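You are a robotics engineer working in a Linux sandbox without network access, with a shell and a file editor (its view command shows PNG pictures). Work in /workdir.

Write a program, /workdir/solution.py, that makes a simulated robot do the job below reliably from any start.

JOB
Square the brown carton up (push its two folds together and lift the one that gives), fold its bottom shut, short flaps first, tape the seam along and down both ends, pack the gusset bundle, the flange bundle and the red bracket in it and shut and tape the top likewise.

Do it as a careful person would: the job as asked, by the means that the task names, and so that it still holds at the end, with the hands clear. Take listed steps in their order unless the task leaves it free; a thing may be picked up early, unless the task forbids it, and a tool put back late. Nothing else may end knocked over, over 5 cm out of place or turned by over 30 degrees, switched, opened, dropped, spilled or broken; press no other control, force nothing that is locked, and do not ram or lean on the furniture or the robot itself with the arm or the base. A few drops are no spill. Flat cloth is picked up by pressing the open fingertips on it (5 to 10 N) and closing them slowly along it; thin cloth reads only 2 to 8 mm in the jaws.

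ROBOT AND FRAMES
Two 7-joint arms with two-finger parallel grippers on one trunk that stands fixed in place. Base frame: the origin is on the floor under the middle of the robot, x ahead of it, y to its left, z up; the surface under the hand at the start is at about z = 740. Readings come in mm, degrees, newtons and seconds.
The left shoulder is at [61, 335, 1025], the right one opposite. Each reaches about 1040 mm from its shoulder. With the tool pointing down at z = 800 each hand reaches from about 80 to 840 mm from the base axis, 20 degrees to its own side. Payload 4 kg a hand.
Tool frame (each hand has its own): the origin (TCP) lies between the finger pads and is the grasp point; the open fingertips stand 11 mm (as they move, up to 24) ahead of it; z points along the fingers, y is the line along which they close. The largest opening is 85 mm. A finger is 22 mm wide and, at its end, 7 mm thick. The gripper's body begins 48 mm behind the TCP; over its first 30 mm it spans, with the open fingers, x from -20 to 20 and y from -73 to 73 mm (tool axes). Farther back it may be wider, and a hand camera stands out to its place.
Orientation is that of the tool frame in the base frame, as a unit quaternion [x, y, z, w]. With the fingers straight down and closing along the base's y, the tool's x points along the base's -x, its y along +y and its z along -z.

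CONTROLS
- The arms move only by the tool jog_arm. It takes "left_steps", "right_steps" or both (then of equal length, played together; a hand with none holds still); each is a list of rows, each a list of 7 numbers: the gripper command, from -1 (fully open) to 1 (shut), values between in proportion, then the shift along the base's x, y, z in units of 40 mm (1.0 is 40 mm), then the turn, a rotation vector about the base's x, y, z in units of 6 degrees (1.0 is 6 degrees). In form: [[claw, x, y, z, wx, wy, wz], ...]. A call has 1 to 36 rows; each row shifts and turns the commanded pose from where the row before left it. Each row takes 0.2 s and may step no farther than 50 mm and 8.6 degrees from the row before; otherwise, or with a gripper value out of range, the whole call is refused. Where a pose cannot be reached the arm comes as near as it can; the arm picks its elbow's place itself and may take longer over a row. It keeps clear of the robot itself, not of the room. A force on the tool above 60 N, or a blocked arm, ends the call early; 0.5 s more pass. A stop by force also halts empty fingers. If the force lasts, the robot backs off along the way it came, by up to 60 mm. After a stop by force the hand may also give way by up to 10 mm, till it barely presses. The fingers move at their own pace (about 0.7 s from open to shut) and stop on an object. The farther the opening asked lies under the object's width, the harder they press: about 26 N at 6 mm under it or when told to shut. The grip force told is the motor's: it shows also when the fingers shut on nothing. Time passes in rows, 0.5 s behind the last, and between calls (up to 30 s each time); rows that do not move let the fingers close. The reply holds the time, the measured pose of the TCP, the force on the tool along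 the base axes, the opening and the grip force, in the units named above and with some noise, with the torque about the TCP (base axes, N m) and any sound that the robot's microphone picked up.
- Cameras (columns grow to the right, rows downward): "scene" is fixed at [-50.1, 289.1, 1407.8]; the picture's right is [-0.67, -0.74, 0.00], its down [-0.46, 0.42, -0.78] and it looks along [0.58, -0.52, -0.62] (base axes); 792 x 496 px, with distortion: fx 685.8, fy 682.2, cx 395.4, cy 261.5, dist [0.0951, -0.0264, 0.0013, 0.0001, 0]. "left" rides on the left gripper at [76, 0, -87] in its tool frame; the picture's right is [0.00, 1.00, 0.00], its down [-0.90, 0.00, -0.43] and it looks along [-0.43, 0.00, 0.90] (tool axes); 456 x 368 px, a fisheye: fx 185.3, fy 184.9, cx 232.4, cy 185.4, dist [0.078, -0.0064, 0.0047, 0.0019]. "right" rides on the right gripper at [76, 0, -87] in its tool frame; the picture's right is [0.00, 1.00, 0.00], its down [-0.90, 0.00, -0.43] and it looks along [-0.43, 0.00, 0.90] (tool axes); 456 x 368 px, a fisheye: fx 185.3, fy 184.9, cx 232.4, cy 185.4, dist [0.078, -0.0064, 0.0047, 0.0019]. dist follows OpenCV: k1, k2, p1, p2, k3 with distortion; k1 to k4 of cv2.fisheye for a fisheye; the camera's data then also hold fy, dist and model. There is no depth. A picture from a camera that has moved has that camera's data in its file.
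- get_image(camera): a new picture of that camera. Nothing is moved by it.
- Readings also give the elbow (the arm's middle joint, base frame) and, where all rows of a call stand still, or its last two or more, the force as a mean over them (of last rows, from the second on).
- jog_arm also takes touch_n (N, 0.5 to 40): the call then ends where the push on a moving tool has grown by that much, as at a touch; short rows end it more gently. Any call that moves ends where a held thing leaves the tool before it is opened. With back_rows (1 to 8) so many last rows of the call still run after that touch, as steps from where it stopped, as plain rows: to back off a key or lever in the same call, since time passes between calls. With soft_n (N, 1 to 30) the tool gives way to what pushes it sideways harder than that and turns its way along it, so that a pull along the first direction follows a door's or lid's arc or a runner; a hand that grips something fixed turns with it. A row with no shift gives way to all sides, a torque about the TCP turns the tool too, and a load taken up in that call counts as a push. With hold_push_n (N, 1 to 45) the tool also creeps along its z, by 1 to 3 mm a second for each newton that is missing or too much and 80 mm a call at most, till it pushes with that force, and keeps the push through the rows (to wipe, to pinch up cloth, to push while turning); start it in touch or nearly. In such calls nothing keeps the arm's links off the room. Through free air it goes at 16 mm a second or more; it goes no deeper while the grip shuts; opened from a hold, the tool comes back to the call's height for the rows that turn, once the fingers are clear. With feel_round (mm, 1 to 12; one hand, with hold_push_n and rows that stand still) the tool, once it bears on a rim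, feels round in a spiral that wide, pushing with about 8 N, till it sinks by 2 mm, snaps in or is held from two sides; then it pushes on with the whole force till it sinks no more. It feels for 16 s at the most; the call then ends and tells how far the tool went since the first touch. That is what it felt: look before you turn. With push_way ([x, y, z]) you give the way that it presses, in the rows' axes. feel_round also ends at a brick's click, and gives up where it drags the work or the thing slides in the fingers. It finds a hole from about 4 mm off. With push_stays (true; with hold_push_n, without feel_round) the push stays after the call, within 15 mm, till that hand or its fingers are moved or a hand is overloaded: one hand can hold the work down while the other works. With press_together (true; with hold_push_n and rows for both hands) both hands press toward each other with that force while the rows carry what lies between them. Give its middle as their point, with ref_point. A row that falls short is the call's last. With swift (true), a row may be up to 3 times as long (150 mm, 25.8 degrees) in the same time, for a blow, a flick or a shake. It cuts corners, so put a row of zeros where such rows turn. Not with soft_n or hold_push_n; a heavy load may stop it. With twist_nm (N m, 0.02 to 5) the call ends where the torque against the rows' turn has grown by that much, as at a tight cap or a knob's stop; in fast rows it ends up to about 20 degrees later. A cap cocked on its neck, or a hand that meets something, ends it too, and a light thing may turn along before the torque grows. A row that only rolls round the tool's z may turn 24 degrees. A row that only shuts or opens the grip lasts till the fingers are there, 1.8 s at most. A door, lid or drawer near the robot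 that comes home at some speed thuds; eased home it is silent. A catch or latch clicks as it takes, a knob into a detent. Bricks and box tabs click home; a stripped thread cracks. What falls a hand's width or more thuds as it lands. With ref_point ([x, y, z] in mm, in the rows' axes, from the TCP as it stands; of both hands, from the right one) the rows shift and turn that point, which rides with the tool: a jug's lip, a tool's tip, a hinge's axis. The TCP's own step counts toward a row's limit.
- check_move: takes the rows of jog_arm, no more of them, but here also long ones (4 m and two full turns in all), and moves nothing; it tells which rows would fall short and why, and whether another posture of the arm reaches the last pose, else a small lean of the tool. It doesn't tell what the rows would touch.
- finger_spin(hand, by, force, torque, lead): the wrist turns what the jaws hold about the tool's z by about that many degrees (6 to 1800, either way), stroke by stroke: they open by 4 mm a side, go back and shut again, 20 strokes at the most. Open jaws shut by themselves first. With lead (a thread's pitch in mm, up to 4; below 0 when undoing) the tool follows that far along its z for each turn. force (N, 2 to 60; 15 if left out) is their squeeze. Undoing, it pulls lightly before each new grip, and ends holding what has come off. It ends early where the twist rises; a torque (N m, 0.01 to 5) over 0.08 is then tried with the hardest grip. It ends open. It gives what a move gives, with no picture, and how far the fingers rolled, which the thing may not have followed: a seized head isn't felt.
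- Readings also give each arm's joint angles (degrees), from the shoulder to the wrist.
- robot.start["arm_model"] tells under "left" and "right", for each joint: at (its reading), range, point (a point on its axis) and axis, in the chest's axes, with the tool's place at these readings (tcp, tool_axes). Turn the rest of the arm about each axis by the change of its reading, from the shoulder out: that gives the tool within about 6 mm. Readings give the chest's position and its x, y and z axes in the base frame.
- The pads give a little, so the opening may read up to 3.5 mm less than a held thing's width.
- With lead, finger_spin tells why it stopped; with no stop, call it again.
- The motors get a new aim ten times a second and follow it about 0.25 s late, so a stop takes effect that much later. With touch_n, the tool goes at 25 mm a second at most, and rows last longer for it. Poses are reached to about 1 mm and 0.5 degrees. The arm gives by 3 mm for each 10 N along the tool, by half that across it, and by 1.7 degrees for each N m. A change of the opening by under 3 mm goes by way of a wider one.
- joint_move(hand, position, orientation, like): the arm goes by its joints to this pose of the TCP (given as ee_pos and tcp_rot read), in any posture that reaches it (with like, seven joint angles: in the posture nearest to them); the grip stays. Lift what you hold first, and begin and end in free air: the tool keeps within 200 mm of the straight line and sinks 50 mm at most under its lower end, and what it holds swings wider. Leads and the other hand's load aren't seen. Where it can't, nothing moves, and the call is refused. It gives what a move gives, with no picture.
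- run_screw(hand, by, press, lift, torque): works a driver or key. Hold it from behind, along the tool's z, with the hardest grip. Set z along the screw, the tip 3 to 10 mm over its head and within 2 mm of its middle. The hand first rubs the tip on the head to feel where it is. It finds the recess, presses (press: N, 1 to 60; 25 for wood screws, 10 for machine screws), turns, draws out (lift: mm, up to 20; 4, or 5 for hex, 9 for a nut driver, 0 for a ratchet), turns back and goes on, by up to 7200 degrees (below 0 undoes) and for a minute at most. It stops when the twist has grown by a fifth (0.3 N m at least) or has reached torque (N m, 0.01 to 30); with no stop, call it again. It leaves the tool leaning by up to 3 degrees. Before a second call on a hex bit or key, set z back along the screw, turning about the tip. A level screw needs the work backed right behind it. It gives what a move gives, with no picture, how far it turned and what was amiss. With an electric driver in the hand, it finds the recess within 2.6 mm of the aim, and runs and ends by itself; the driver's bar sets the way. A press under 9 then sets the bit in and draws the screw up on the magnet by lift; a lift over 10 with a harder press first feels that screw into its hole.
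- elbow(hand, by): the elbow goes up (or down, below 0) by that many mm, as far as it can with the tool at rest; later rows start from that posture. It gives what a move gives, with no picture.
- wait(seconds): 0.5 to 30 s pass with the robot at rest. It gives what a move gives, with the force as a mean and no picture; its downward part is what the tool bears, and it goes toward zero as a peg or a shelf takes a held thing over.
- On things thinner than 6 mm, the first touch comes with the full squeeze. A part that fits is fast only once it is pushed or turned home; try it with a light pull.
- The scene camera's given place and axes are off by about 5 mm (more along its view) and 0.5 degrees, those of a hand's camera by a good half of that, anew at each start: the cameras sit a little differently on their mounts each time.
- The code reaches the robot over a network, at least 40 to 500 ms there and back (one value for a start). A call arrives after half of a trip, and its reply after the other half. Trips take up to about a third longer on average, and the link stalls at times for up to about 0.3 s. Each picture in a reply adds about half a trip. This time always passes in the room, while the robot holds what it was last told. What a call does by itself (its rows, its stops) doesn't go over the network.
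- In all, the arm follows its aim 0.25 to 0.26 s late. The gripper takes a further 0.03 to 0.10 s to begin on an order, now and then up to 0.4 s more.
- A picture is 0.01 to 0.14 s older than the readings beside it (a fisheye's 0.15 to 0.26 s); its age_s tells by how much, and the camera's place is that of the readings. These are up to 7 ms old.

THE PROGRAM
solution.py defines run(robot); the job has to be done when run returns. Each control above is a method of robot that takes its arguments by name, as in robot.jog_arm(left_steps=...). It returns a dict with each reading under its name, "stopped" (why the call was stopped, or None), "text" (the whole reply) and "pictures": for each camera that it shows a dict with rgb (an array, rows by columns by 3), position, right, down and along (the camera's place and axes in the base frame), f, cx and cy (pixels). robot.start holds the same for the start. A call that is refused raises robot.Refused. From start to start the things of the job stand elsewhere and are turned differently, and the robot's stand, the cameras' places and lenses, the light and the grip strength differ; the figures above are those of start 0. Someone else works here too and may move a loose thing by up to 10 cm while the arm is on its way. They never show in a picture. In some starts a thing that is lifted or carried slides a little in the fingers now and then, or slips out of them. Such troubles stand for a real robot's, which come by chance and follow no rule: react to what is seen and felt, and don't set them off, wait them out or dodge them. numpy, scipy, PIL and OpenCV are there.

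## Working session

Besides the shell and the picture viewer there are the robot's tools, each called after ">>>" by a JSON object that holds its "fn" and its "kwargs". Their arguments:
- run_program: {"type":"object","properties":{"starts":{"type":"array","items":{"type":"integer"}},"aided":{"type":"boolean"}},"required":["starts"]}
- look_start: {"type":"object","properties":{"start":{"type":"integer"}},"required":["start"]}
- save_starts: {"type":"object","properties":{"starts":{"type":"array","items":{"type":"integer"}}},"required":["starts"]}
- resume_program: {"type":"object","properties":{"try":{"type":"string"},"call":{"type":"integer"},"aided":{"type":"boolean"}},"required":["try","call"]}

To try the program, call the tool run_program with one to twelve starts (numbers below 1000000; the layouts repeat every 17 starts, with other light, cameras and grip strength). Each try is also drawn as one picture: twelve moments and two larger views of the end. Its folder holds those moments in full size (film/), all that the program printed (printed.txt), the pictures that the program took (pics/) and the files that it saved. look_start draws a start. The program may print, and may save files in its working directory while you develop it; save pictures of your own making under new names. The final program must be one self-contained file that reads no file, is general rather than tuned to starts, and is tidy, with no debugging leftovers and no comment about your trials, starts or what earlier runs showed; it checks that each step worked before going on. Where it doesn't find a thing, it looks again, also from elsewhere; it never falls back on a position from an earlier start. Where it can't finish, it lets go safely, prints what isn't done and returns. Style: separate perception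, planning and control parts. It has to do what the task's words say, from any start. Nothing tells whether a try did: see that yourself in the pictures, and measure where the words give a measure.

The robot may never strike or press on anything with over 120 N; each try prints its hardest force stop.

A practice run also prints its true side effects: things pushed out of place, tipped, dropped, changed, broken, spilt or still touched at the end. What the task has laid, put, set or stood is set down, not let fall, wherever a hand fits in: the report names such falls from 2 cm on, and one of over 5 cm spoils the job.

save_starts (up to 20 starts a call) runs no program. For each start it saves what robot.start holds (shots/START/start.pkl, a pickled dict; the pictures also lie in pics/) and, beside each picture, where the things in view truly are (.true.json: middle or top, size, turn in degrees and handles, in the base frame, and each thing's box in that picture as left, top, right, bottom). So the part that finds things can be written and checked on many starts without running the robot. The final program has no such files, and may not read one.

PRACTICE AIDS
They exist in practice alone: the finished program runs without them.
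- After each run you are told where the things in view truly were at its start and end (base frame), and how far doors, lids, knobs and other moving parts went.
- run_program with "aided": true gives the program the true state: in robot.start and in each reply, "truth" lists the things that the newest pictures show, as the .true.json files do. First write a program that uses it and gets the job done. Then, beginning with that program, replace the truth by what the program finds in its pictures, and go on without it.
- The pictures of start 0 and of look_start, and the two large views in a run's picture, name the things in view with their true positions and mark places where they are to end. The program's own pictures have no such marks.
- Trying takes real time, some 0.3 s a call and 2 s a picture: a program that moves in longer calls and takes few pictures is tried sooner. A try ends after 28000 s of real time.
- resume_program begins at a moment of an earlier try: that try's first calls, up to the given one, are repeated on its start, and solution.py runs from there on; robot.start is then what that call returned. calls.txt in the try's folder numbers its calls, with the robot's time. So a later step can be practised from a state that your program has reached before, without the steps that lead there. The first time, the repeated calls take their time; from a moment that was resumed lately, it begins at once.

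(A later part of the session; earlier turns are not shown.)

View /workdir/v/m0.png

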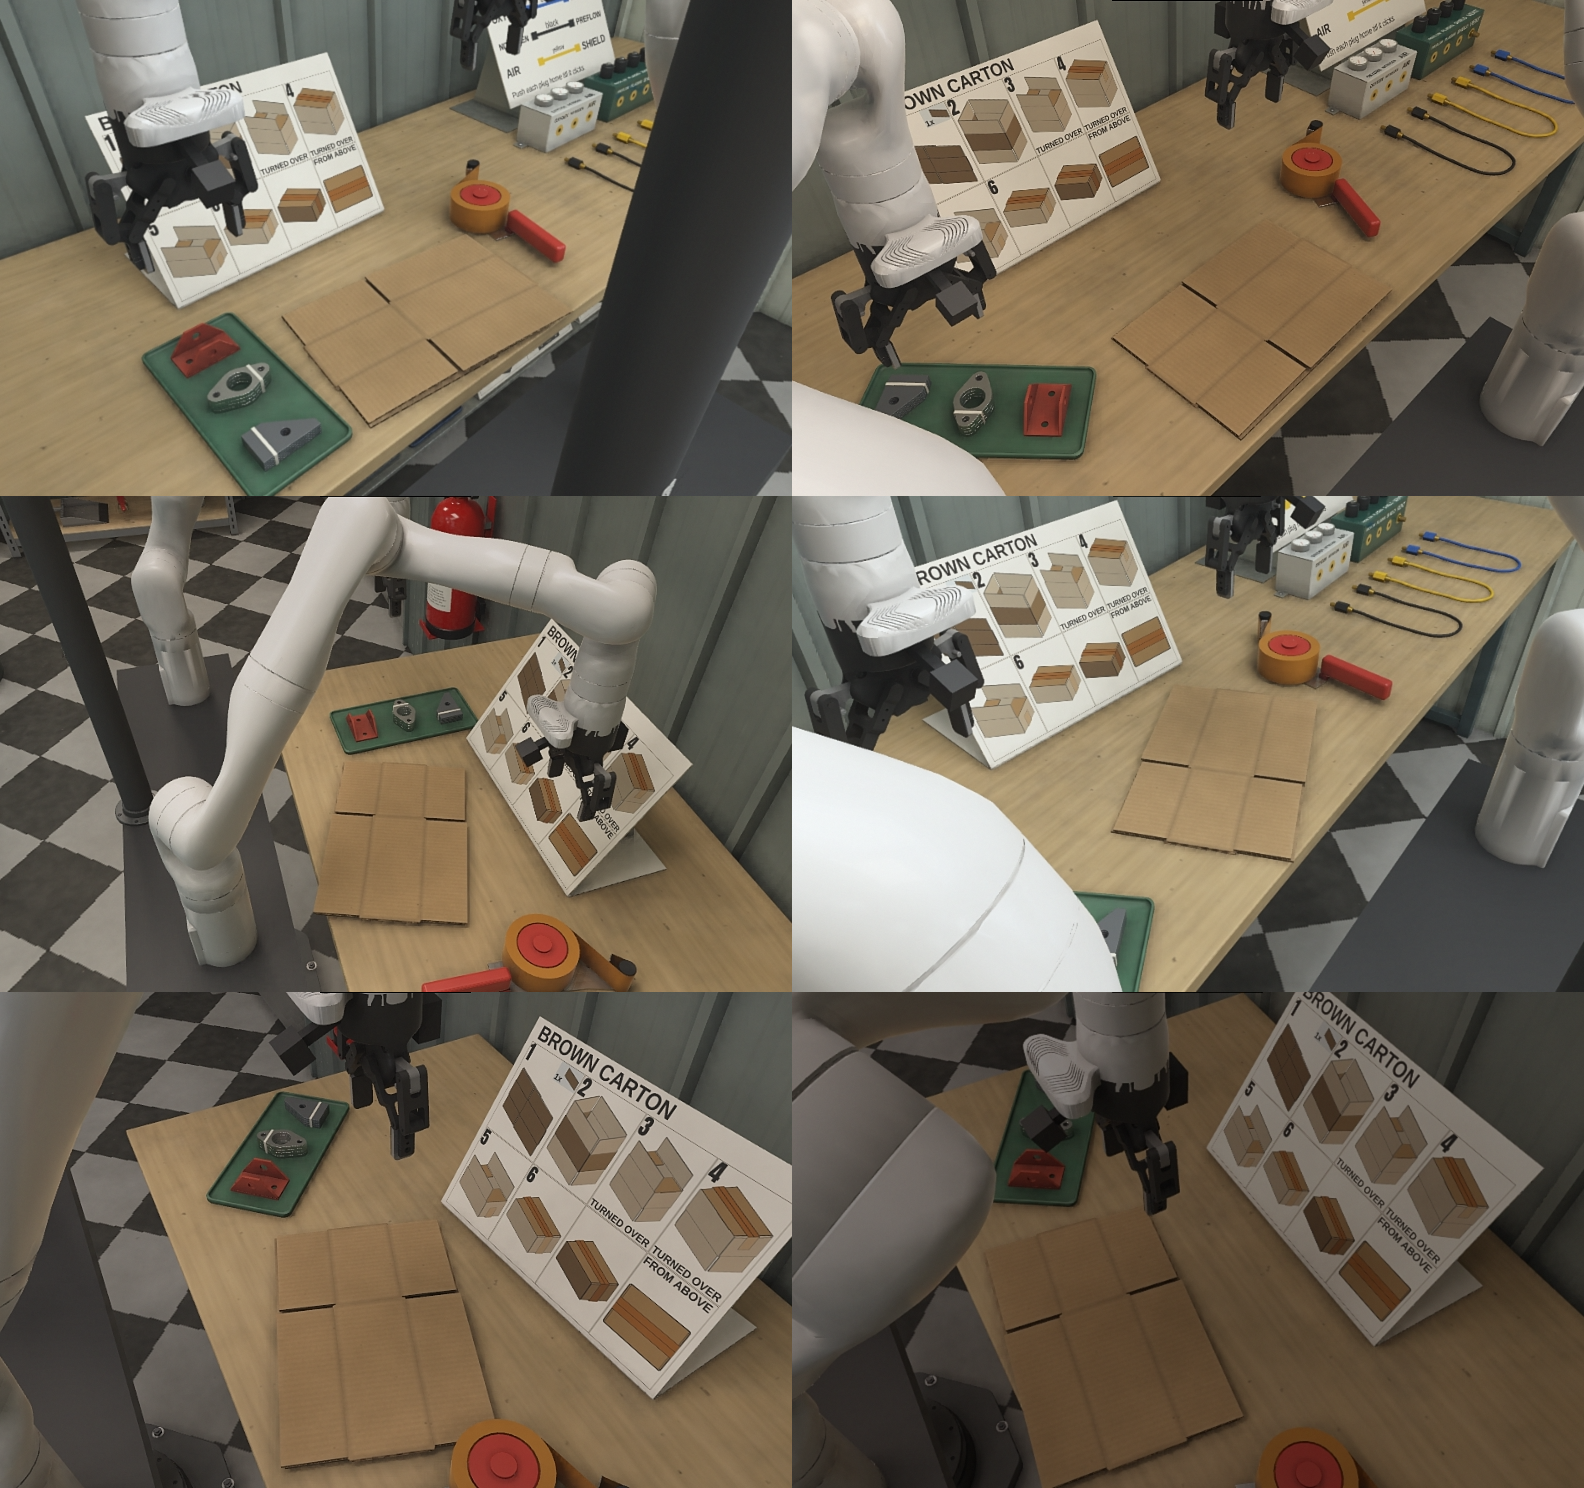

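View /workdir/v/m1.png

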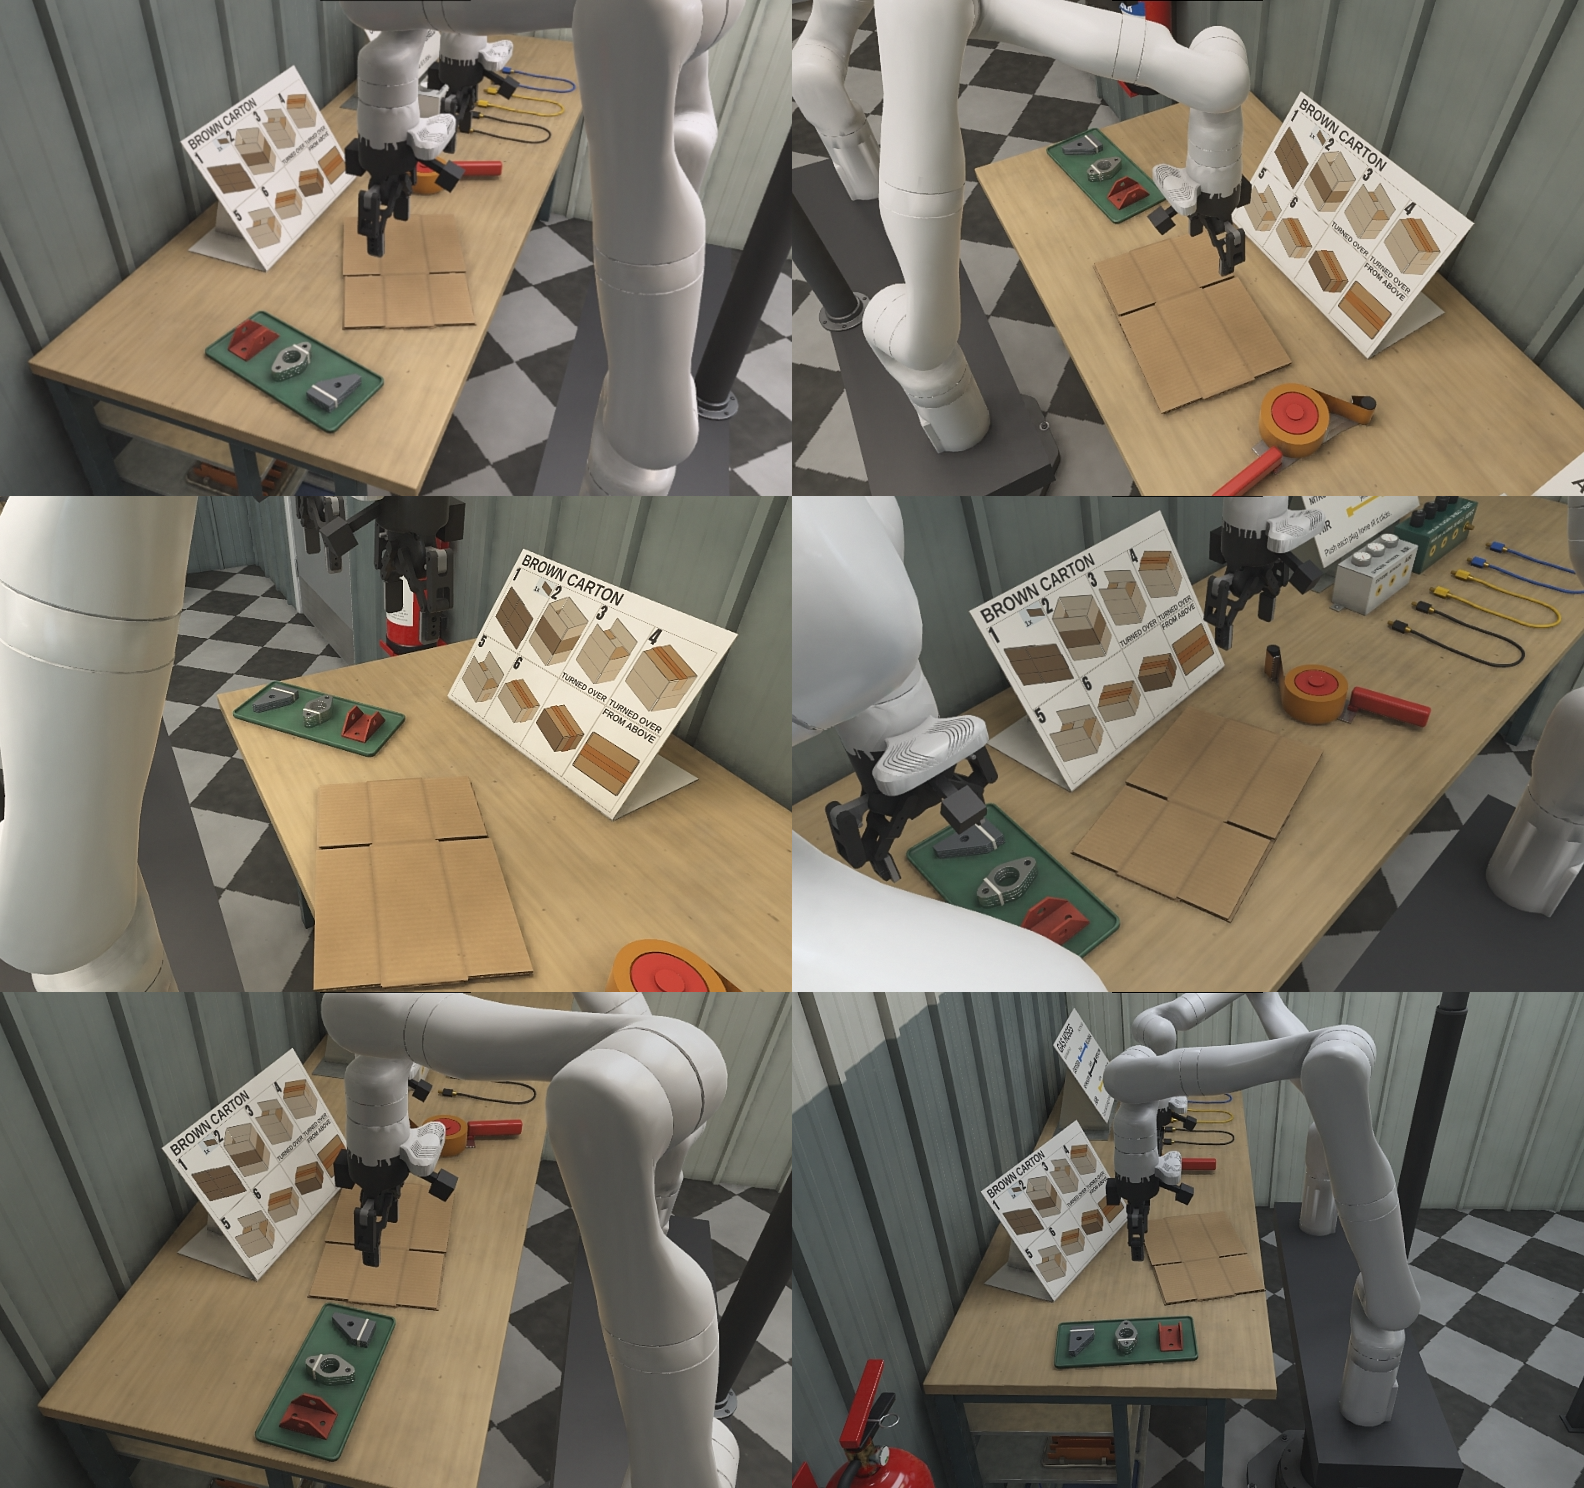

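```bash
cd /workdir; python3 -c "
import pickle, json, numpy as np
for i in range(17):
    s=pickle.load(open(f'shots/{i}/start.pkl','rb'))
    p=s['pictures']
    print(i,'scene',p['scene']['position'],p['scene']['along'],p['scene']['f'],'L',s['left_ee_pos'],s['left_tcp_rot'],'R',s['right_ee_pos'],s['right_tcp_rot'],'chest',s['chest position'], s['chest axes'][0], p['left']['f'],p['right']['f'])
    print('    ',s['left_joint angles'],s['right_joint angles'], s['arm_model']['left']['point'][0], s['arm_model']['right']['point'][0])
print()
for i in [3,10]:
  seen={}
  for c in ['scene','left','right']:
    for t in json.load(open(f'shots/{i}/pics/000_{c}.true.json'))['things']:
        seen[t['name']]=t
  for n,t in seen.items(): print(n,{k:v for k,v in t.items() if k not in ('name','box')})
  print()
"
```

```text
0 scene [ -50.1  289.1 1407.8] [ 0.5817 -0.5238 -0.6224] 685.8 L [538.0, 75.4, 1053.9] [0.0, 1.0, 0.0, 0.0] R [474.1, -266.1, 1047.3] [0.0, 1.0, 0.0, 0.001] chest [-0.0, -0.1, 1024.7] [1.0, 0.0004, 0.0] 185.3 185.3
     [15.2, 35.3, -26.5, 59.3, 14.9, 88.5, 142.2] [-36.8, 35.4, -79.0, 86.4, 34.7, 86.6, 137.8] [60.0, 330.0, -128.4] [60.0, -330.0, -128.4]
1 scene [-127.3  219.4 1376.3] [ 0.5982 -0.5283 -0.6025] 605.3 L [374.3, 36.6, 1020.9] [-0.001, 1.0, 0.0, 0.0] R [428.3, -455.8, 1083.6] [0.0, 1.0, 0.0, 0.0] chest [0.2, 0.1, 1024.9] [1.0, 0.0004, 0.0] 185.3 185.3
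     [37.7, 18.4, -7.1, 89.2, 2.3, 72.5, 134.8] [15.9, 12.2, 44.4, 88.7, -8.6, 82.5, -151.1] [60.0, 330.0, -128.4] [60.0, -330.0, -128.4]
2 scene [  -5.5  370.9 1518.9] [ 0.513  -0.5176 -0.6848] 685.8 L [501.7, 208.8, 979.2] [-0.001, 1.0, 0.0, 0.0] R [481.9, -251.4, 1059.2] [0.0, 1.0, 0.0, 0.001] chest [-0.0, -0.0, 1024.7] [1.0, 0.0004, 0.0] 185.3 185.3
     [-7.3, 27.7, -34.4, 88.3, 16.3, 69.1, 150.1] [-32.4, 33.5, -74.2, 82.8, 32.1, 87.4, 139.5] [60.0, 330.0, -128.4] [60.0, -330.0, -128.4]
3 scene [ 121.4 -975.3 1697.6] [ 0.2269  0.6982 -0.679 ] 685.8 L [449.9, 96.0, 1050.7] [-0.001, 1.0, 0.0, 0.0] R [578.9, -389.9, 982.6] [0.0, 1.0, 0.0, 0.0] chest [0.1, 0.0, 1024.7] [1.0, 0.0004, 0.0] 185.3 185.3
     [15.4, 22.1, -23.3, 79.9, 8.7, 79.7, 141.3] [26.5, 42.9, 65.6, 76.6, -38.6, 84.0, -143.5] [60.0, 330.0, -128.4] [60.0, -330.0, -128.4]
4 scene [   3.6  450.8 1409.9] [ 0.4666 -0.6218 -0.629 ] 684.3 L [508.7, 191.1, 1016.3] [0.0, 1.0, 0.0, 0.0] R [463.8, -283.8, 1024.8] [0.0, 1.0, 0.0, 0.0] chest [-0.3, -0.0, 1024.8] [1.0, 0.0004, 0.0] 185.3 185.3
     [-16.5, 34.7, -58.8, 81.0, 29.6, 80.6, 137.6] [-40.4, 33.2, -76.2, 91.8, 32.6, 80.9, 141.1] [60.0, 330.0, -128.4] [60.0, -330.0, -128.4]
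5 scene [ 254.7 -744.5 1485.7] [ 0.3034  0.6034 -0.7375] 685.8 L [430.9, 160.8, 1062.1] [0.0, 1.0, 0.0, 0.0] R [489.9, -235.9, 1065.7] [0.0, 1.0, 0.0, 0.001] chest [-0.0, -0.0, 1024.7] [1.0, 0.0004, 0.0] 185.3 185.3
     [-0.9, 16.8, -34.1, 86.8, 9.5, 79.4, 146.1] [-27.3, 31.7, -67.9, 79.8, 29.2, 87.4, 141.3] [60.0, 330.0, -128.4] [60.0, -330.0, -128.4]
6 scene [ 272.  -716.6 1544.7] [ 0.2877  0.5048 -0.8139] 685.8 L [449.6, 96.5, 1079.8] [0.0, 1.0, 0.0, 0.0] R [462.9, -284.8, 1031.5] [0.0, 1.0, 0.0, 0.0] chest [-0.3, 0.1, 1024.9] [1.0, 0.0004, 0.0] 185.3 185.3
     [15.2, 21.5, -23.8, 75.5, 8.5, 84.7, 141.6] [-41.9, 38.0, -84.4, 91.0, 38.0, 85.8, 135.7] [60.0, 330.0, -128.4] [60.0, -330.0, -128.4]
7 scene [ 122.4  905.4 1605.2] [ 0.292  -0.7484 -0.5955] 685.8 L [416.1, 195.8, 1080.1] [0.0, 1.0, 0.0, 0.0] R [431.2, -160.3, 1052.9] [0.0, 1.0, 0.0, 0.0] chest [0.1, 0.1, 1024.7] [1.0, 0.0, 0.0] 185.3 185.3
     [-5.4, 12.0, -32.2, 88.7, 6.4, 81.2, 152.7] [-7.2, 19.0, -43.7, 87.9, 13.3, 78.4, 142.4] [60.0, 330.0, -128.4] [60.0, -330.0, -128.4]
8 scene [ 115.5 -977.9 1777.8] [ 0.3182  0.5783 -0.7512] 685.8 L [539.3, 66.2, 1081.8] [0.0, 1.0, 0.0, 0.0] R [486.5, -395.6, 1015.9] [0.0, 1.0, 0.0, 0.001] chest [-0.1, -0.1, 1024.8] [1.0, 0.0, 0.0] 185.3 185.3
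     [19.5, 35.2, -20.5, 52.8, 11.7, 93.6, 144.2] [26.3, 22.9, 51.0, 91.2, -18.3, 74.6, -152.7] [60.0, 330.0, -128.4] [60.0, -330.0, -128.4]
9 scene [ 151.  -720.5 1367.9] [ 0.3406  0.7258 -0.5977] 608.4 L [434.7, 149.7, 1064.6] [0.0, 1.0, 0.0, 0.0] R [440.9, -131.4, 1078.9] [0.0, 1.0, 0.0, 0.0] chest [0.2, -0.1, 1025.0] [1.0, 0.0004, 0.0] 185.3 185.3
     [-4.4, 19.5, -42.3, 84.8, 13.2, 80.8, 141.6] [0.6, 20.4, -39.2, 80.2, 12.8, 83.8, 140.6] [60.0, 330.0, -128.4] [60.0, -330.0, -128.4]
10 scene [  26.8  404.7 1507.6] [ 0.4815 -0.5542 -0.679 ] 685.8 L [491.2, 232.5, 989.6] [0.0, 1.0, 0.0, 0.0] R [484.0, -246.5, 1009.7] [0.0, 1.0, 0.0, 0.0] chest [-0.1, -0.2, 1024.8] [1.0, 0.0, 0.0] 185.3 185.3
     [-11.2, 25.1, -35.1, 90.2, 15.1, 69.5, 153.4] [-23.8, 27.5, -53.0, 89.2, 22.5, 74.6, 147.8] [60.0, 330.0, -128.4] [60.0, -330.0, -128.4]
11 scene [ 242.   787.6 1693.3] [ 0.181  -0.705  -0.6858] 685.8 L [444.4, 117.7, 1077.3] [0.0, 1.0, 0.0, 0.0] R [562.7, -277.3, 973.8] [0.0, 1.0, 0.0, 0.0] chest [-0.1, 0.1, 1024.9] [1.0, 0.0, 0.0] 185.3 185.3
     [11.2, 19.6, -25.6, 78.9, 8.4, 83.4, 143.5] [-24.1, 41.3, -56.9, 78.6, 34.4, 78.2, 147.1] [60.0, 330.0, -128.4] [60.0, -330.0, -128.4]
12 scene [ 380.2 1268.  1750.8] [ 0.0157 -0.8269 -0.5622] 685.8 L [489.0, 237.6, 1062.1] [0.0, 1.0, 0.0, 0.0] R [488.1, -239.1, 983.8] [0.0, 1.0, 0.0, 0.001] chest [0.1, -0.1, 1024.9] [1.0, 0.0004, 0.0] 185.3 185.3
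     [-2.8, 19.4, -21.3, 81.4, 7.0, 80.5, 161.4] [-23.9, 31.1, -56.0, 91.4, 26.8, 71.9, 143.1] [60.0, 330.0, -128.4] [60.0, -330.0, -128.4]
13 scene [-161.8 -729.3 1750.6] [ 0.4836  0.4724 -0.7369] 685.8 L [445.9, 111.9, 1078.7] [0.0, 1.0, 0.0, 0.0] R [495.7, -384.4, 1025.5] [0.0, 1.0, 0.0, 0.001] chest [0.0, 0.1, 1024.8] [1.0, 0.0, 0.0] 185.3 185.3
     [14.2, 19.8, -22.3, 77.9, 7.4, 83.8, 143.9] [29.0, 24.3, 54.0, 88.6, -19.9, 77.2, -153.0] [60.0, 330.0, -128.4] [60.0, -330.0, -128.4]
14 scene [  77.9  379.7 1507.5] [ 0.4381 -0.4677 -0.7677] 573.8 L [562.5, 277.2, 974.2] [0.0, 1.0, 0.0, 0.0] R [518.1, -164.2, 1017.9] [0.0, 1.0, 0.0, 0.0] chest [-0.1, -0.0, 1024.8] [1.0, 0.0004, 0.0] 185.3 185.3
     [-14.9, 34.6, -36.1, 78.9, 20.5, 73.0, 157.7] [-4.3, 31.2, -41.0, 77.4, 20.3, 78.7, 143.5] [60.0, 330.0, -128.4] [60.0, -330.0, -128.4]
15 scene [   31.7 -1348.3  1890.5] [ 0.3167  0.7079 -0.6313] 685.8 L [447.7, 105.8, 1060.1] [0.0, 1.0, 0.0, 0.0] R [506.0, -370.3, 1019.2] [0.0, 1.0, 0.0, 0.001] chest [-0.0, 0.1, 1025.1] [1.0, 0.0, 0.0] 185.3 185.3
     [14.0, 21.0, -23.6, 79.9, 8.4, 80.8, 142.5] [29.1, 25.5, 52.1, 87.7, -20.4, 76.8, -154.9] [60.0, 330.0, -128.4] [60.0, -330.0, -128.4]
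16 scene [  75.9  287.8 1648.6] [ 0.366  -0.4241 -0.8284] 685.8 L [492.9, 228.5, 1013.9] [-0.001, 1.0, 0.0, 0.0] R [493.9, -227.1, 980.6] [0.0, 1.0, 0.0, 0.001] chest [-0.1, 0.2, 1024.9] [1.0, 0.0004, 0.0] 185.3 185.3
     [-9.0, 23.7, -32.6, 86.7, 13.0, 73.4, 154.9] [-23.1, 33.8, -59.1, 90.2, 30.0, 73.2, 139.4] [60.0, 330.0, -128.4] [60.0, -330.0, -128.4]

gusset bundle {'centre': [585.0, 104.0, 754.0], 'size': [80.0, 50.0, 18.0], 'yaw': 91.0, 'tilt': 0, 'foot_top_z': [745.0, 763.0]}
brown carton inside {'top': [369.0, -118.0, 818.0], 'size': [208.0, 138.0], 'yaw': -112.0}
flange bundle {'centre': [490.0, 102.0, 757.0], 'size': [86.0, 48.0, 24.0], 'yaw': 91.0, 'tilt': 0, 'foot_top_z': [745.0, 769.0]}
red bracket {'centre': [395.0, 100.0, 763.0], 'size': [80.0, 48.0, 36.0], 'yaw': 91.0, 'tilt': 0, 'foot_top_z': [745.0, 781.0]}
red tape gun {'centre': [470.0, -516.0, 769.0], 'size': [307.0, 125.0, 58.0], 'yaw': -5.0, 'tilt': 0, 'foot_top_z': [740.0, 798.0], 'handles': [[376.0, -525.0, 769.0]]}
carton leaflet {'centre': [699.0, -200.0, 873.0], 'size': [420.0, 193.0, 265.0], 'yaw': -88.0, 'tilt': 0, 'foot_top_z': [740.0, 1005.0]}
brown carton back top flap {'centre': [433.0, -305.0, 751.0], 'handles': [[460.0, -316.0, 751.0]], 'moves': 'turns', 'axis': [0.37, 0.93, 0.0], 'pivot': [397.0, -291.0, 751.0], 'now': 0.0, 'shut_open': [90.0, 0.0]}
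brown carton right top flap {'centre': [416.0, -336.0, 744.0], 'handles': [[444.0, -347.0, 744.0]], 'moves': 'turns', 'axis': [-0.37, -0.93, 0.03], 'pivot': [381.0, -322.0, 744.0], 'now': -0.0, 'shut_open': [90.0, 0.0]}
green goods tray {'centre': [490.0, 102.0, 745.0], 'size': [140.0, 300.0, 11.0], 'yaw': 91.0, 'tilt': 0, 'foot_top_z': [740.0, 751.0]}
brown carton front top flap {'centre': [488.0, -166.0, 742.0], 'handles': [[516.0, -177.0, 742.0]], 'moves': 'turns', 'axis': [-0.37, -0.93, 0.0], 'pivot': [453.0, -152.0, 742.0], 'now': 0.0, 'shut_open': [90.0, 0.0]}
brown carton back wall {'centre': [353.0, -273.0, 751.0], 'moves': 'turns', 'axis': [-0.93, 0.37, 0.0], 'pivot': [312.0, -375.0, 749.0], 'now': 178.0, 'shut_open': [90.0, 0.0]}
brown carton right wall {'centre': [339.0, -306.0, 744.0], 'moves': 'turns', 'axis': [-0.93, 0.37, 0.0], 'pivot': [367.0, -236.0, 743.0], 'now': 2.0, 'shut_open': [90.0, 0.0]}
brown carton left top flap {'centre': [498.0, -132.0, 748.0], 'handles': [[525.0, -143.0, 748.0]], 'moves': 'turns', 'axis': [0.37, 0.93, -0.03], 'pivot': [462.0, -118.0, 748.0], 'now': 0.0, 'shut_open': [90.0, 0.0]}
brown carton left bottom flap {'centre': [345.0, -71.0, 748.0], 'handles': [[308.0, -82.0, 749.0]], 'moves': 'turns', 'axis': [-0.37, -0.93, 0.03], 'pivot': [380.0, -85.0, 748.0], 'now': 0.0, 'shut_open': [90.0, 0.0]}
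brown carton left wall {'centre': [421.0, -101.0, 748.0], 'moves': 'turns', 'axis': [-0.93, 0.37, 0.0], 'pivot': [393.0, -171.0, 749.0], 'now': 2.0, 'shut_open': [90.0, 0.0]}
brown carton front bottom flap {'centre': [328.0, -102.0, 742.0], 'handles': [[313.0, -58.0, 742.0]], 'moves': 'turns', 'axis': [0.37, 0.93, 0.0], 'pivot': [363.0, -116.0, 742.0], 'now': 0.0, 'shut_open': [90.0, 0.0]}

brown carton {'centre': [458.0, -94.0, 742.0], 'size': [220.0, 96.0, 4.0], 'yaw': -76.0, 'tilt': 0, 'foot_top_z': [740.0, 743.0]}
gusset bundle {'centre': [661.0, 126.0, 754.0], 'size': [80.0, 50.0, 18.0], 'yaw': 86.0, 'tilt': 0, 'foot_top_z': [745.0, 763.0]}
brown carton inside {'top': [417.0, -104.0, 818.0], 'size': [208.0, 138.0], 'yaw': -76.0}
flange bundle {'centre': [567.0, 133.0, 757.0], 'size': [86.0, 48.0, 24.0], 'yaw': 86.0, 'tilt': 0, 'foot_top_z': [745.0, 769.0]}
red bracket {'centre': [472.0, 140.0, 763.0], 'size': [80.0, 48.0, 36.0], 'yaw': 86.0, 'tilt': 0, 'foot_top_z': [745.0, 781.0]}
brown carton back wall {'centre': [494.0, -240.0, 751.0], 'moves': 'turns', 'axis': [-0.97, -0.24, 0.0], 'pivot': [520.0, -347.0, 749.0], 'now': 178.0, 'shut_open': [90.0, 0.0]}
brown carton back bottom flap {'centre': [410.0, -260.0, 751.0], 'handles': [[389.0, -302.0, 751.0]], 'moves': 'turns', 'axis': [0.24, -0.97, 0.0], 'pivot': [447.0, -251.0, 751.0], 'now': 0.0, 'shut_open': [90.0, 0.0]}
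green goods tray {'centre': [567.0, 133.0, 745.0], 'size': [140.0, 300.0, 11.0], 'yaw': 86.0, 'tilt': 0, 'foot_top_z': [740.0, 751.0]}
brown carton back top flap {'centre': [577.0, -219.0, 751.0], 'handles': [[606.0, -212.0, 751.0]], 'moves': 'turns', 'axis': [-0.24, 0.97, 0.0], 'pivot': [540.0, -228.0, 751.0], 'now': 0.0, 'shut_open': [90.0, 0.0]}
brown carton front bottom flap {'centre': [374.0, -115.0, 742.0], 'handles': [[337.0, -87.0, 742.0]], 'moves': 'turns', 'axis': [-0.24, 0.97, 0.0], 'pivot': [411.0, -106.0, 742.0], 'now': 0.0, 'shut_open': [90.0, 0.0]}
carton leaflet {'centre': [754.0, -243.0, 873.0], 'size': [420.0, 193.0, 265.0], 'yaw': -85.0, 'tilt': 0, 'foot_top_z': [740.0, 1005.0]}
brown carton left wall {'centre': [449.0, -60.0, 748.0], 'moves': 'turns', 'axis': [-0.97, -0.24, 0.0], 'pivot': [467.0, -133.0, 749.0], 'now': 2.0, 'shut_open': [90.0, 0.0]}
brown carton front top flap {'centre': [542.0, -74.0, 742.0], 'handles': [[571.0, -67.0, 742.0]], 'moves': 'turns', 'axis': [0.24, -0.97, 0.0], 'pivot': [505.0, -83.0, 742.0], 'now': 0.0, 'shut_open': [90.0, 0.0]}
brown carton left bottom flap {'centre': [369.0, -80.0, 748.0], 'handles': [[346.0, -110.0, 749.0]], 'moves': 'turns', 'axis': [0.24, -0.97, 0.03], 'pivot': [407.0, -71.0, 748.0], 'now': 0.0, 'shut_open': [90.0, 0.0]}
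red tape gun {'centre': [450.0, -487.0, 769.0], 'size': [307.0, 125.0, 58.0], 'yaw': 13.0, 'tilt': 0, 'foot_top_z': [740.0, 798.0], 'handles': [[363.0, -525.0, 769.0]]}
brown carton left top flap {'centre': [530.0, -40.0, 748.0], 'handles': [[558.0, -33.0, 748.0]], 'moves': 'turns', 'axis': [-0.24, 0.97, -0.03], 'pivot': [492.0, -50.0, 748.0], 'now': 0.0, 'shut_open': [90.0, 0.0]}
```

```bash
cd /workdir; cat > solution.py <<'EOF'
import numpy as np, json, os, sys
from scipy.spatial.transform import Rotation as Rot
from PIL import Image

def unit(v):
    v=np.asarray(v,float); return v/np.linalg.norm(v)
def frame(z,x):
    z=unit(z); x=np.asarray(x,float); x=unit(x-z*(x@z)); return np.column_stack([x,np.cross(z,x),z])

class Ctl:
    def __init__(s,robot):
        s.r=robot; s.last=robot.start; s.grip={'left':-1,'right':-1}
    def pose(s,h):
        return np.array(s.last[h+'_ee_pos']),Rot.from_quat(s.last[h+'_tcp_rot']).as_matrix()
    def move(s,h,p,R=None,**kw):
        p0,R0=s.pose(h)
        if R is None: R=R0
        d=np.asarray(p,float)-p0; w=np.degrees(Rot.from_matrix(R@R0.T).as_rotvec())
        n=int(max(1,np.ceil(np.linalg.norm(d)/40),np.ceil(np.linalg.norm(w)/8)))
        rows=[[s.grip[h],*(d/n/40),*(w/n/6)]]*n
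        s.last=s.r.jog_arm(**{h+'_steps':[list(map(float,r)) for r in rows]},**kw)
        return s.last
def run(robot):
    print(os.getcwd(), os.listdir('.'), os.path.exists('/workdir/shots'), sys.path)
    print([a for a in dir(robot) if not a.startswith('_')])
    c=Ctl(robot)
    for t in robot.start['truth']: print(t)
    T={t['name']:t for t in robot.start['truth']}
    def look(h,cam,at,up):
        # camera along -> at
        al=unit(np.array(at,float)-cam); dn=-np.array(up,float); dn=unit(dn-al*(dn@al)); rt=np.cross(dn,al)
        C=np.column_stack([rt,dn,al]); Ct=np.column_stack([[0,1,0],unit([-.903,0,-.43]),unit([-.43,0,.903])])
        R=C@Ct.T; p=np.array(cam)-R@np.array([76,0,-87.])
        r=c.move(h,p,R); print(r['text'], list(r['pictures'].keys()), [k for k in r])
        robot.wait(seconds=0.5)
        r=robot.get_image(camera=h); print(r['text'])
        return r
    g=np.array(T['red tape gun']['centre'])
    look('right',g+[0,0,230],g+[1,0,0],[-1,0,0])
    look('right',g+[90,0,170],g+[110,0,0],[-1,0,0])
    look('right',g+[100,130,140],g+[100,0,0],[0,1,0])
    c.move('right',g+[0,0,300])
    look('right',g+[100,-130,140],g+[100,0,0],[0,-1,0])
    c.move('right',g+[0,0,300])
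    L=np.array(T['carton leaflet']['centre'])
    look('right',np.array([500,-250,1100.]),L+[-50,0,-50],[-1,0,-1])
    look('right',np.array([540,-330,1030.]),L+[-50,-60,-100],[-1,0,-1])
EOF
```

```text
(no output)
```

>>> {"fn": "run_program", "kwargs": {"starts": [10], "aided": true}}

```text
start 10: the program ran to its end; ended at 30 s after 20 calls; force stops 0; side effects: none; picture: runs/002_start10/film.png
truly, at the start (base frame, mm): brown carton middle [458.0, -94.0, 742.0], turned -76.0 degrees; gusset bundle middle [661.0, 126.0, 754.0], turned 86.0 degrees; brown carton inside top [417.0, -104.0, 818.0], turned -76.0 degrees; flange bundle middle [567.0, 133.0, 757.0], turned 86.0 degrees; red bracket middle [472.0, 140.0, 763.0], turned 86.0 degrees; brown carton back wall middle [494.0, -240.0, 751.0], turned to 178.0 degrees (shut 90.0, open 0.0); brown carton back bottom flap middle [410.0, -260.0, 751.0], turned to 0.0 degrees (shut 90.0, open 0.0); green goods tray middle [567.0, 133.0, 745.0], turned 86.0 degrees; brown carton back top flap middle [577.0, -219.0, 751.0], turned to 0.0 degrees (shut 90.0, open 0.0); brown carton front bottom flap middle [374.0, -115.0, 742.0], turned to 0.0 degrees (shut 90.0, open 0.0); carton leaflet middle [754.0, -243.0, 873.0], turned -85.0 degrees; brown carton left wall middle [449.0, -60.0, 748.0], turned to 2.0 degrees (shut 90.0, open 0.0); brown carton front top flap middle [542.0, -74.0, 742.0], turned to 0.0 degrees (shut 90.0, open 0.0); brown carton left bottom flap middle [369.0, -80.0, 748.0], turned to 0.0 degrees (shut 90.0, open 0.0); red tape gun middle [450.0, -487.0, 769.0], turned 13.0 degrees; brown carton left top flap middle [530.0, -40.0, 748.0], turned to 0.0 degrees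 (shut 90.0, open 0.0)
truly, at the end (base frame, mm): brown carton middle [458.0, -94.0, 742.0], turned -76.0 degrees; gusset bundle middle [661.0, 126.0, 754.0], turned 86.0 degrees; brown carton inside top [417.0, -104.0, 818.0], turned -76.0 degrees; flange bundle middle [567.0, 133.0, 757.0], turned 86.0 degrees; red bracket middle [472.0, 140.0, 763.0], turned 86.0 degrees; carton leaflet middle [754.0, -243.0, 873.0], turned -85.0 degrees; brown carton back top flap middle [577.0, -219.0, 751.0], turned to 0.0 degrees (shut 90.0, open 0.0); brown carton back wall middle [494.0, -240.0, 751.0], turned to 178.0 degrees (shut 90.0, open 0.0); green goods tray middle [567.0, 133.0, 745.0], turned 86.0 degrees; red tape gun middle [450.0, -487.0, 769.0], turned 13.0 degrees; brown carton back bottom flap middle [410.0, -260.0, 751.0], turned to 0.0 degrees (shut 90.0, open 0.0); brown carton front top flap middle [542.0, -74.0, 742.0], turned to 0.0 degrees (shut 90.0, open 0.0); brown carton left top flap middle [530.0, -40.0, 748.0], turned to 0.0 degrees (shut 90.0, open 0.0); brown carton left wall middle [449.0, -60.0, 748.0], turned to 2.0 degrees (shut 90.0, open 0.0); brown carton front bottom flap middle [374.0, -115.0, 742.0], turned to 0.0 degrees (shut 90.0, open 0.0); brown carton left bottom flap middle [369.0, -80.0, 748.0], turned to 0.0 degrees (shut 90.0, open 0.0)
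truly, parts that move: brown carton back wall turns from 90 (shut) to 0 (open) degrees: 178 at the start, 178 to 178 on the way, 178 at the end; brown carton back bottom flap turns from 90 (shut) to 0 (open) degrees: 0 at the start, 0 to 0 on the way, 0 at the end; brown carton back top flap turns from 90 (shut) to 0 (open) degrees: 0 at the start, 0 to 0 on the way, 0 at the end; brown carton front bottom flap turns from 90 (shut) to 0 (open) degrees: 0 at the start, 0 to 0 on the way, 0 at the end; brown carton left wall turns from 90 (shut) to 0 (open) degrees: 2 at the start, 2 to 2 on the way, 2 at the end; brown carton front top flap turns from 90 (shut) to 0 (open) degrees: 0 at the start, 0 to 0 on the way, 0 at the end; brown carton left bottom flap turns from 90 (shut) to 0 (open) degrees: 0 at the start, 0 to 0 on the way, 0 at the end; brown carton left top flap turns from 90 (shut) to 0 (open) degrees: 0 at the start, 0 to 0 on the way, 0 at the end
ing', 'right_gripper_force', 'right_joint angles', 'right_elbow', "right joints allow a turn about the tool's z of", 'chest position', 'chest axes', 'truth', 'pictures']
taken
t: 25.2
left_ee_pos: [491.2, 232.4, 989.6]
left_tcp_rot: [0.0, 1.0, 0.0, 0.0]
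left_force: [0.2, -0.9, 0.0]
left_torque: [-0.01, 0.01, 0.0]
left_opening: 85.0
left_gripper_force: 0.1
left_joint angles: [-11.2, 25.1, -35.1, 90.2, 15.1, 69.5, 153.3]
left_elbow: [229.5, 368.4, 1408.3]
right_ee_pos: [593.0, -247.7, 1028.3]
right_tcp_rot: [-0.008, 0.995, 0.008, 0.098]
right_force: [0.9, -0.1, 0.8]
right_torque: [0.02, 0.12, -0.02]
right_opening: 85.0
right_gripper_force: 0.0
right_joint angles: [29.0, 25.9, 31.3, 80.4, -15.0, 66.2, -175.9]
right_elbow: [226.7, -242.4, 1403.4]
right joints allow a turn about the tool's z of: [30.0, -360.0]
chest position: [-0.0, -0.2, 1024.8]
chest axes: [[1.0, 0.0001, -0.0001], [-0.0001, 1.0, 0.0], [0.0001, 0.0, 1.0]] [] ['stopped', 'text', 't', 'left_ee_pos', 'left_tcp_rot', 'left_force', 'left_torque', 'left_opening', 'left_gripper_force', 'left_joint angles', 'left_elbow', 'right_ee_pos', 'right_tcp_rot', 'right_force', 'right_torque', 'right_opening', 'right_gripper_force', 'right_joint angles', 'right_elbow', "right joints allow a turn about the tool's z of", 'chest position', 'chest axes', 'truth', 'pictures']
taken
t: 28.4
left_ee_pos: [491.1, 232.5, 989.5]
left_tcp_rot: [0.0, 1.0, 0.0, 0.0]
left_force: [-0.1, 0.9, -0.4]
left_torque: [0.01, -0.01, -0.01]
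left_opening: 85.0
left_gripper_force: 0.1
left_joint angles: [-11.3, 25.1, -35.1, 90.2, 15.1, 69.5, 153.4]
left_elbow: [229.5, 368.4, 1408.3]
right_ee_pos: [625.2, -318.6, 952.9]
right_tcp_rot: [-0.03, 0.997, 0.034, 0.064]
right_force: [-0.5, 0.4, -0.5]
right_torque: [0.03, 0.02, -0.04]
right_opening: 85.0
right_gripper_force: 0.0
right_joint angles: [14.5, 35.2, 27.5, 78.5, -22.9, 64.4, -159.9]
right_elbow: [297.6, -272.7, 1367.1]
right joints allow a turn about the tool's z of: [30.0, -360.0]
chest position: [-0.1, -0.2, 1024.8]
chest axes: [[1.0, 0.0, 0.0], [0.0, 1.0, 0.0], [0.0, 0.0, 1.0]] [] ['stopped', 'text', 't', 'left_ee_pos', 'left_tcp_rot', 'left_force', 'left_torque', 'left_opening', 'left_gripper_force', 'left_joint angles', 'left_elbow', 'right_ee_pos', 'right_tcp_rot', 'right_force', 'right_torque', 'right_opening', 'right_gripper_force', 'right_joint angles', 'right_elbow', "right joints allow a turn about the tool's z of", 'chest position', 'chest axes', 'truth', 'pictures']
taken
```

```bash
cd /workdir; ls -R runs/002_start10 | head -60; head -c 6000 runs/002_start10/printed.txt; cat runs/002_start10/calls.txt
```

```text
runs/002_start10:
calls.txt
film
film.png
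pics
printed.txt
solution.py

runs/002_start10/film:
00_0s.png
01_0s.png
02_5s.png
03_5s.png
04_11s.png
05_11s.png
06_19s.png
07_19s.png
08_25s.png
09_25s.png
10_30s.png
11_30s.png

runs/002_start10/pics:
000_left.json
000_left.png
000_right.json
000_right.png
000_scene.json
000_scene.png
003_right.json
003_right.png
007_right.json
007_right.png
011_right.json
011_right.png
016_right.json
016_right.png
021_right.json
021_right.png
024_right.json
024_right.png
['Refused', 'start']
{'name': 'brown carton', 'centre': [458.0, -94.0, 742.0], 'size': [220.0, 96.0, 4.0], 'yaw': -76.0, 'tilt': 0, 'foot_top_z': [740.0, 743.0]}
{'name': 'gusset bundle', 'centre': [661.0, 126.0, 754.0], 'size': [80.0, 50.0, 18.0], 'yaw': 86.0, 'tilt': 0, 'foot_top_z': [745.0, 763.0]}
{'name': 'brown carton inside', 'top': [417.0, -104.0, 818.0], 'size': [208.0, 138.0], 'yaw': -76.0}
{'name': 'flange bundle', 'centre': [567.0, 133.0, 757.0], 'size': [86.0, 48.0, 24.0], 'yaw': 86.0, 'tilt': 0, 'foot_top_z': [745.0, 769.0]}
{'name': 'red bracket', 'centre': [472.0, 140.0, 763.0], 'size': [80.0, 48.0, 36.0], 'yaw': 86.0, 'tilt': 0, 'foot_top_z': [745.0, 781.0]}
{'name': 'brown carton back wall', 'centre': [494.0, -240.0, 751.0], 'moves': 'turns', 'axis': [-0.97, -0.24, 0.0], 'pivot': [520.0, -347.0, 749.0], 'now': 178.0, 'shut_open': [90.0, 0.0]}
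{'name': 'brown carton back bottom flap', 'centre': [410.0, -260.0, 751.0], 'handles': [[389.0, -302.0, 751.0]], 'moves': 'turns', 'axis': [0.24, -0.97, 0.0], 'pivot': [447.0, -251.0, 751.0], 'now': 0.0, 'shut_open': [90.0, 0.0]}
{'name': 'green goods tray', 'centre': [567.0, 133.0, 745.0], 'size': [140.0, 300.0, 11.0], 'yaw': 86.0, 'tilt': 0, 'foot_top_z': [740.0, 751.0]}
{'name': 'brown carton back top flap', 'centre': [577.0, -219.0, 751.0], 'handles': [[606.0, -212.0, 751.0]], 'moves': 'turns', 'axis': [-0.24, 0.97, 0.0], 'pivot': [540.0, -228.0, 751.0], 'now': 0.0, 'shut_open': [90.0, 0.0]}
{'name': 'brown carton front bottom flap', 'centre': [374.0, -115.0, 742.0], 'handles': [[337.0, -87.0, 742.0]], 'moves': 'turns', 'axis': [-0.24, 0.97, 0.0], 'pivot': [411.0, -106.0, 742.0], 'now': 0.0, 'shut_open': [90.0, 0.0]}
{'name': 'carton leaflet', 'centre': [754.0, -243.0, 873.0], 'size': [420.0, 193.0, 265.0], 'yaw': -85.0, 'tilt': 0, 'foot_top_z': [740.0, 1005.0]}
{'name': 'brown carton left wall', 'centre': [449.0, -60.0, 748.0], 'moves': 'turns', 'axis': [-0.97, -0.24, 0.0], 'pivot': [467.0, -133.0, 749.0], 'now': 2.0, 'shut_open': [90.0, 0.0]}
{'name': 'brown carton front top flap', 'centre': [542.0, -74.0, 742.0], 'handles': [[571.0, -67.0, 742.0]], 'moves': 'turns', 'axis': [0.24, -0.97, 0.0], 'pivot': [505.0, -83.0, 742.0], 'now': 0.0, 'shut_open': [90.0, 0.0]}
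{'name': 'brown carton left bottom flap', 'centre': [369.0, -80.0, 748.0], 'handles': [[346.0, -110.0, 749.0]], 'moves': 'turns', 'axis': [0.24, -0.97, 0.03], 'pivot': [407.0, -71.0, 748.0], 'now': 0.0, 'shut_open': [90.0, 0.0]}
{'name': 'red tape gun', 'centre': [450.0, -487.0, 769.0], 'size': [307.0, 125.0, 58.0], 'yaw': 13.0, 'tilt': 0, 'foot_top_z': [740.0, 798.0], 'handles': [[363.0, -525.0, 769.0]]}
{'name': 'brown carton left top flap', 'centre': [530.0, -40.0, 748.0], 'handles': [[558.0, -33.0, 748.0]], 'moves': 'turns', 'axis': [-0.24, 0.97, -0.03], 'pivot': [492.0, -50.0, 748.0], 'now': 0.0, 'shut_open': [90.0, 0.0]}
t: 2.1
left_ee_pos: [491.2, 232.3, 989.7]
left_tcp_rot: [0.0, 1.0, 0.0, 0.0]
left_force: [0.2, -0.2, 0.8]
left_torque: [0.0, -0.02, -0.01]
left_opening: 85.0
left_gripper_force: 0.1
left_joint angles: [-11.2, 25.1, -35.1, 90.2, 15.1, 69.5, 153.4]
left_elbow: [229.2, 368.1, 1407.6]
right_ee_pos: [480.9, -487.8, 885.8]
right_tcp_rot: [0.0, 0.976, 0.002, -0.217]
right_force: [-0.1, -0.7, 0.1]
right_torque: [0.03, 0.0, -0.01]
right_opening: 85.0
right_gripper_force: 0.1
right_joint angles: [-36.2, 52.6, -41.7, 72.6, 31.6, 92.2, 173.3]
right_elbow: [322.5, -530.4, 1283.4]
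right joints allow a turn about the tool's z of: [360.0, -20.0]
chest position: [-0.1, -0.2, 1024.8]
chest axes: [[1.0, -0.0001, 0.0], [0.0001, 1.0, 0.0], [0.0, 0.0, 1.0]] [] ['stopped', 'text', 't', 'left_ee_pos', 'left_tcp_rot', 'left_force', 'left_torque', 'left_opening', 'left_gripper_force', 'left_joint angles', 'left_elbow', 'right_ee_pos', 'right_tcp_rot', 'right_force', 'right_torque', 'right_opening', 'right_gripper_force', 'right_joint angles', 'right_elbow', "right joints allow a turn about the tool's z of", 'chest position', 'chest axes', 'truth', 'pictures']
taken
t: 5.3
left_ee_pos: [491.2, 232.5, 989.5]
left_tcp_rot: [0.0, 1.0, 0.0, 0.0]
left_force: [-0.7, 0.3, 0.9]
left_torque: [0.01, 0.02, -0.02]
left_opening: 85.0
left_gripper_force: 0.0
left_joint angles: [-11.2, 25.1, -35.1, 90.2, 15.1, 69.5, 153.4]
left_elbow: [229.5, 368.4, 1408.3]
right_ee_pos: [585.3, -486.5, 834.1]
right_tcp_rot: [0.002, 0.987, -0.002, -0.162]
right_force: [-0.7, -0.3, -1.0]
right_torque: [0.0, 0.01, 0.01]
right_opening: 85.0
right_gripper_force: 0.1
right_joint angles: [-28.5, 63.1, -39.4, 54.7, 35.2, 91.1, 175.5]
right_elbow: [383.3, -514.0, 1218.4]
right joints allow a turn about the tool's z of: [360.0, 0.0]
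chest position: [-0.1, -0.2, 1024.8]
chest axes: [[1.0, 0.0, 0.0], [0.0, 1.0, 0.0], [0.0, 0.0, 1.0]] [] ['stopped', 'text', 't', 'left_ee_pos', 'left_tcp_rot', 'left_force', 'left_torque', 'left_opening', 'left_gripper_force', 'left_joint angles', 'left_elbow', 'right_ee_pos', 'right_tcp_rot', 'right_force', 'right_torque', 'right_opening', 'right_gripper_force', 'right_joint angles', 'right_elbow', "right joints allow a turn about the tool's z of", 'chest position', 'chest axes', 'truth', 'pictures']
taken
t: 10.3
left_ee_pos: [491.1, 232.5, 989.6]
left_tcp_rot: [0.0, 1.0, 0.0, 0.0]
left_force: [-0.3, -0.2, -0.7]
left_torque: [0.03, 0.01, 0.0]
left_opening: 85.0
left_gripper_force: 0.2
left_joint angles: [-11.2, 25.1, -35.1, 90.2, 15.1, 69.5, 153.4]
left_elbow: [229.5, 368.4, 1408.3]
right_ee_pos: [549.8, -454.9, 847.9]
1 2.1 s jog_arm
2 3.2 s wait
3 3.3 s get_image
4 5.3 s jog_arm
5 6.4 s wait
6 6.5 s get_image
7 10.3 s jog_arm
8 11.4 s wait
9 11.5 s get_image
10 13.8 s jog_arm
11 18.9 s jog_arm
12 20.1 s wait
13 20.2 s get_image
14 22.2 s jog_arm
15 25.2 s jog_arm
16 26.3 s wait
17 26.4 s get_image
18 28.4 s jog_arm
19 29.6 s wait
20 29.7 s get_image
```

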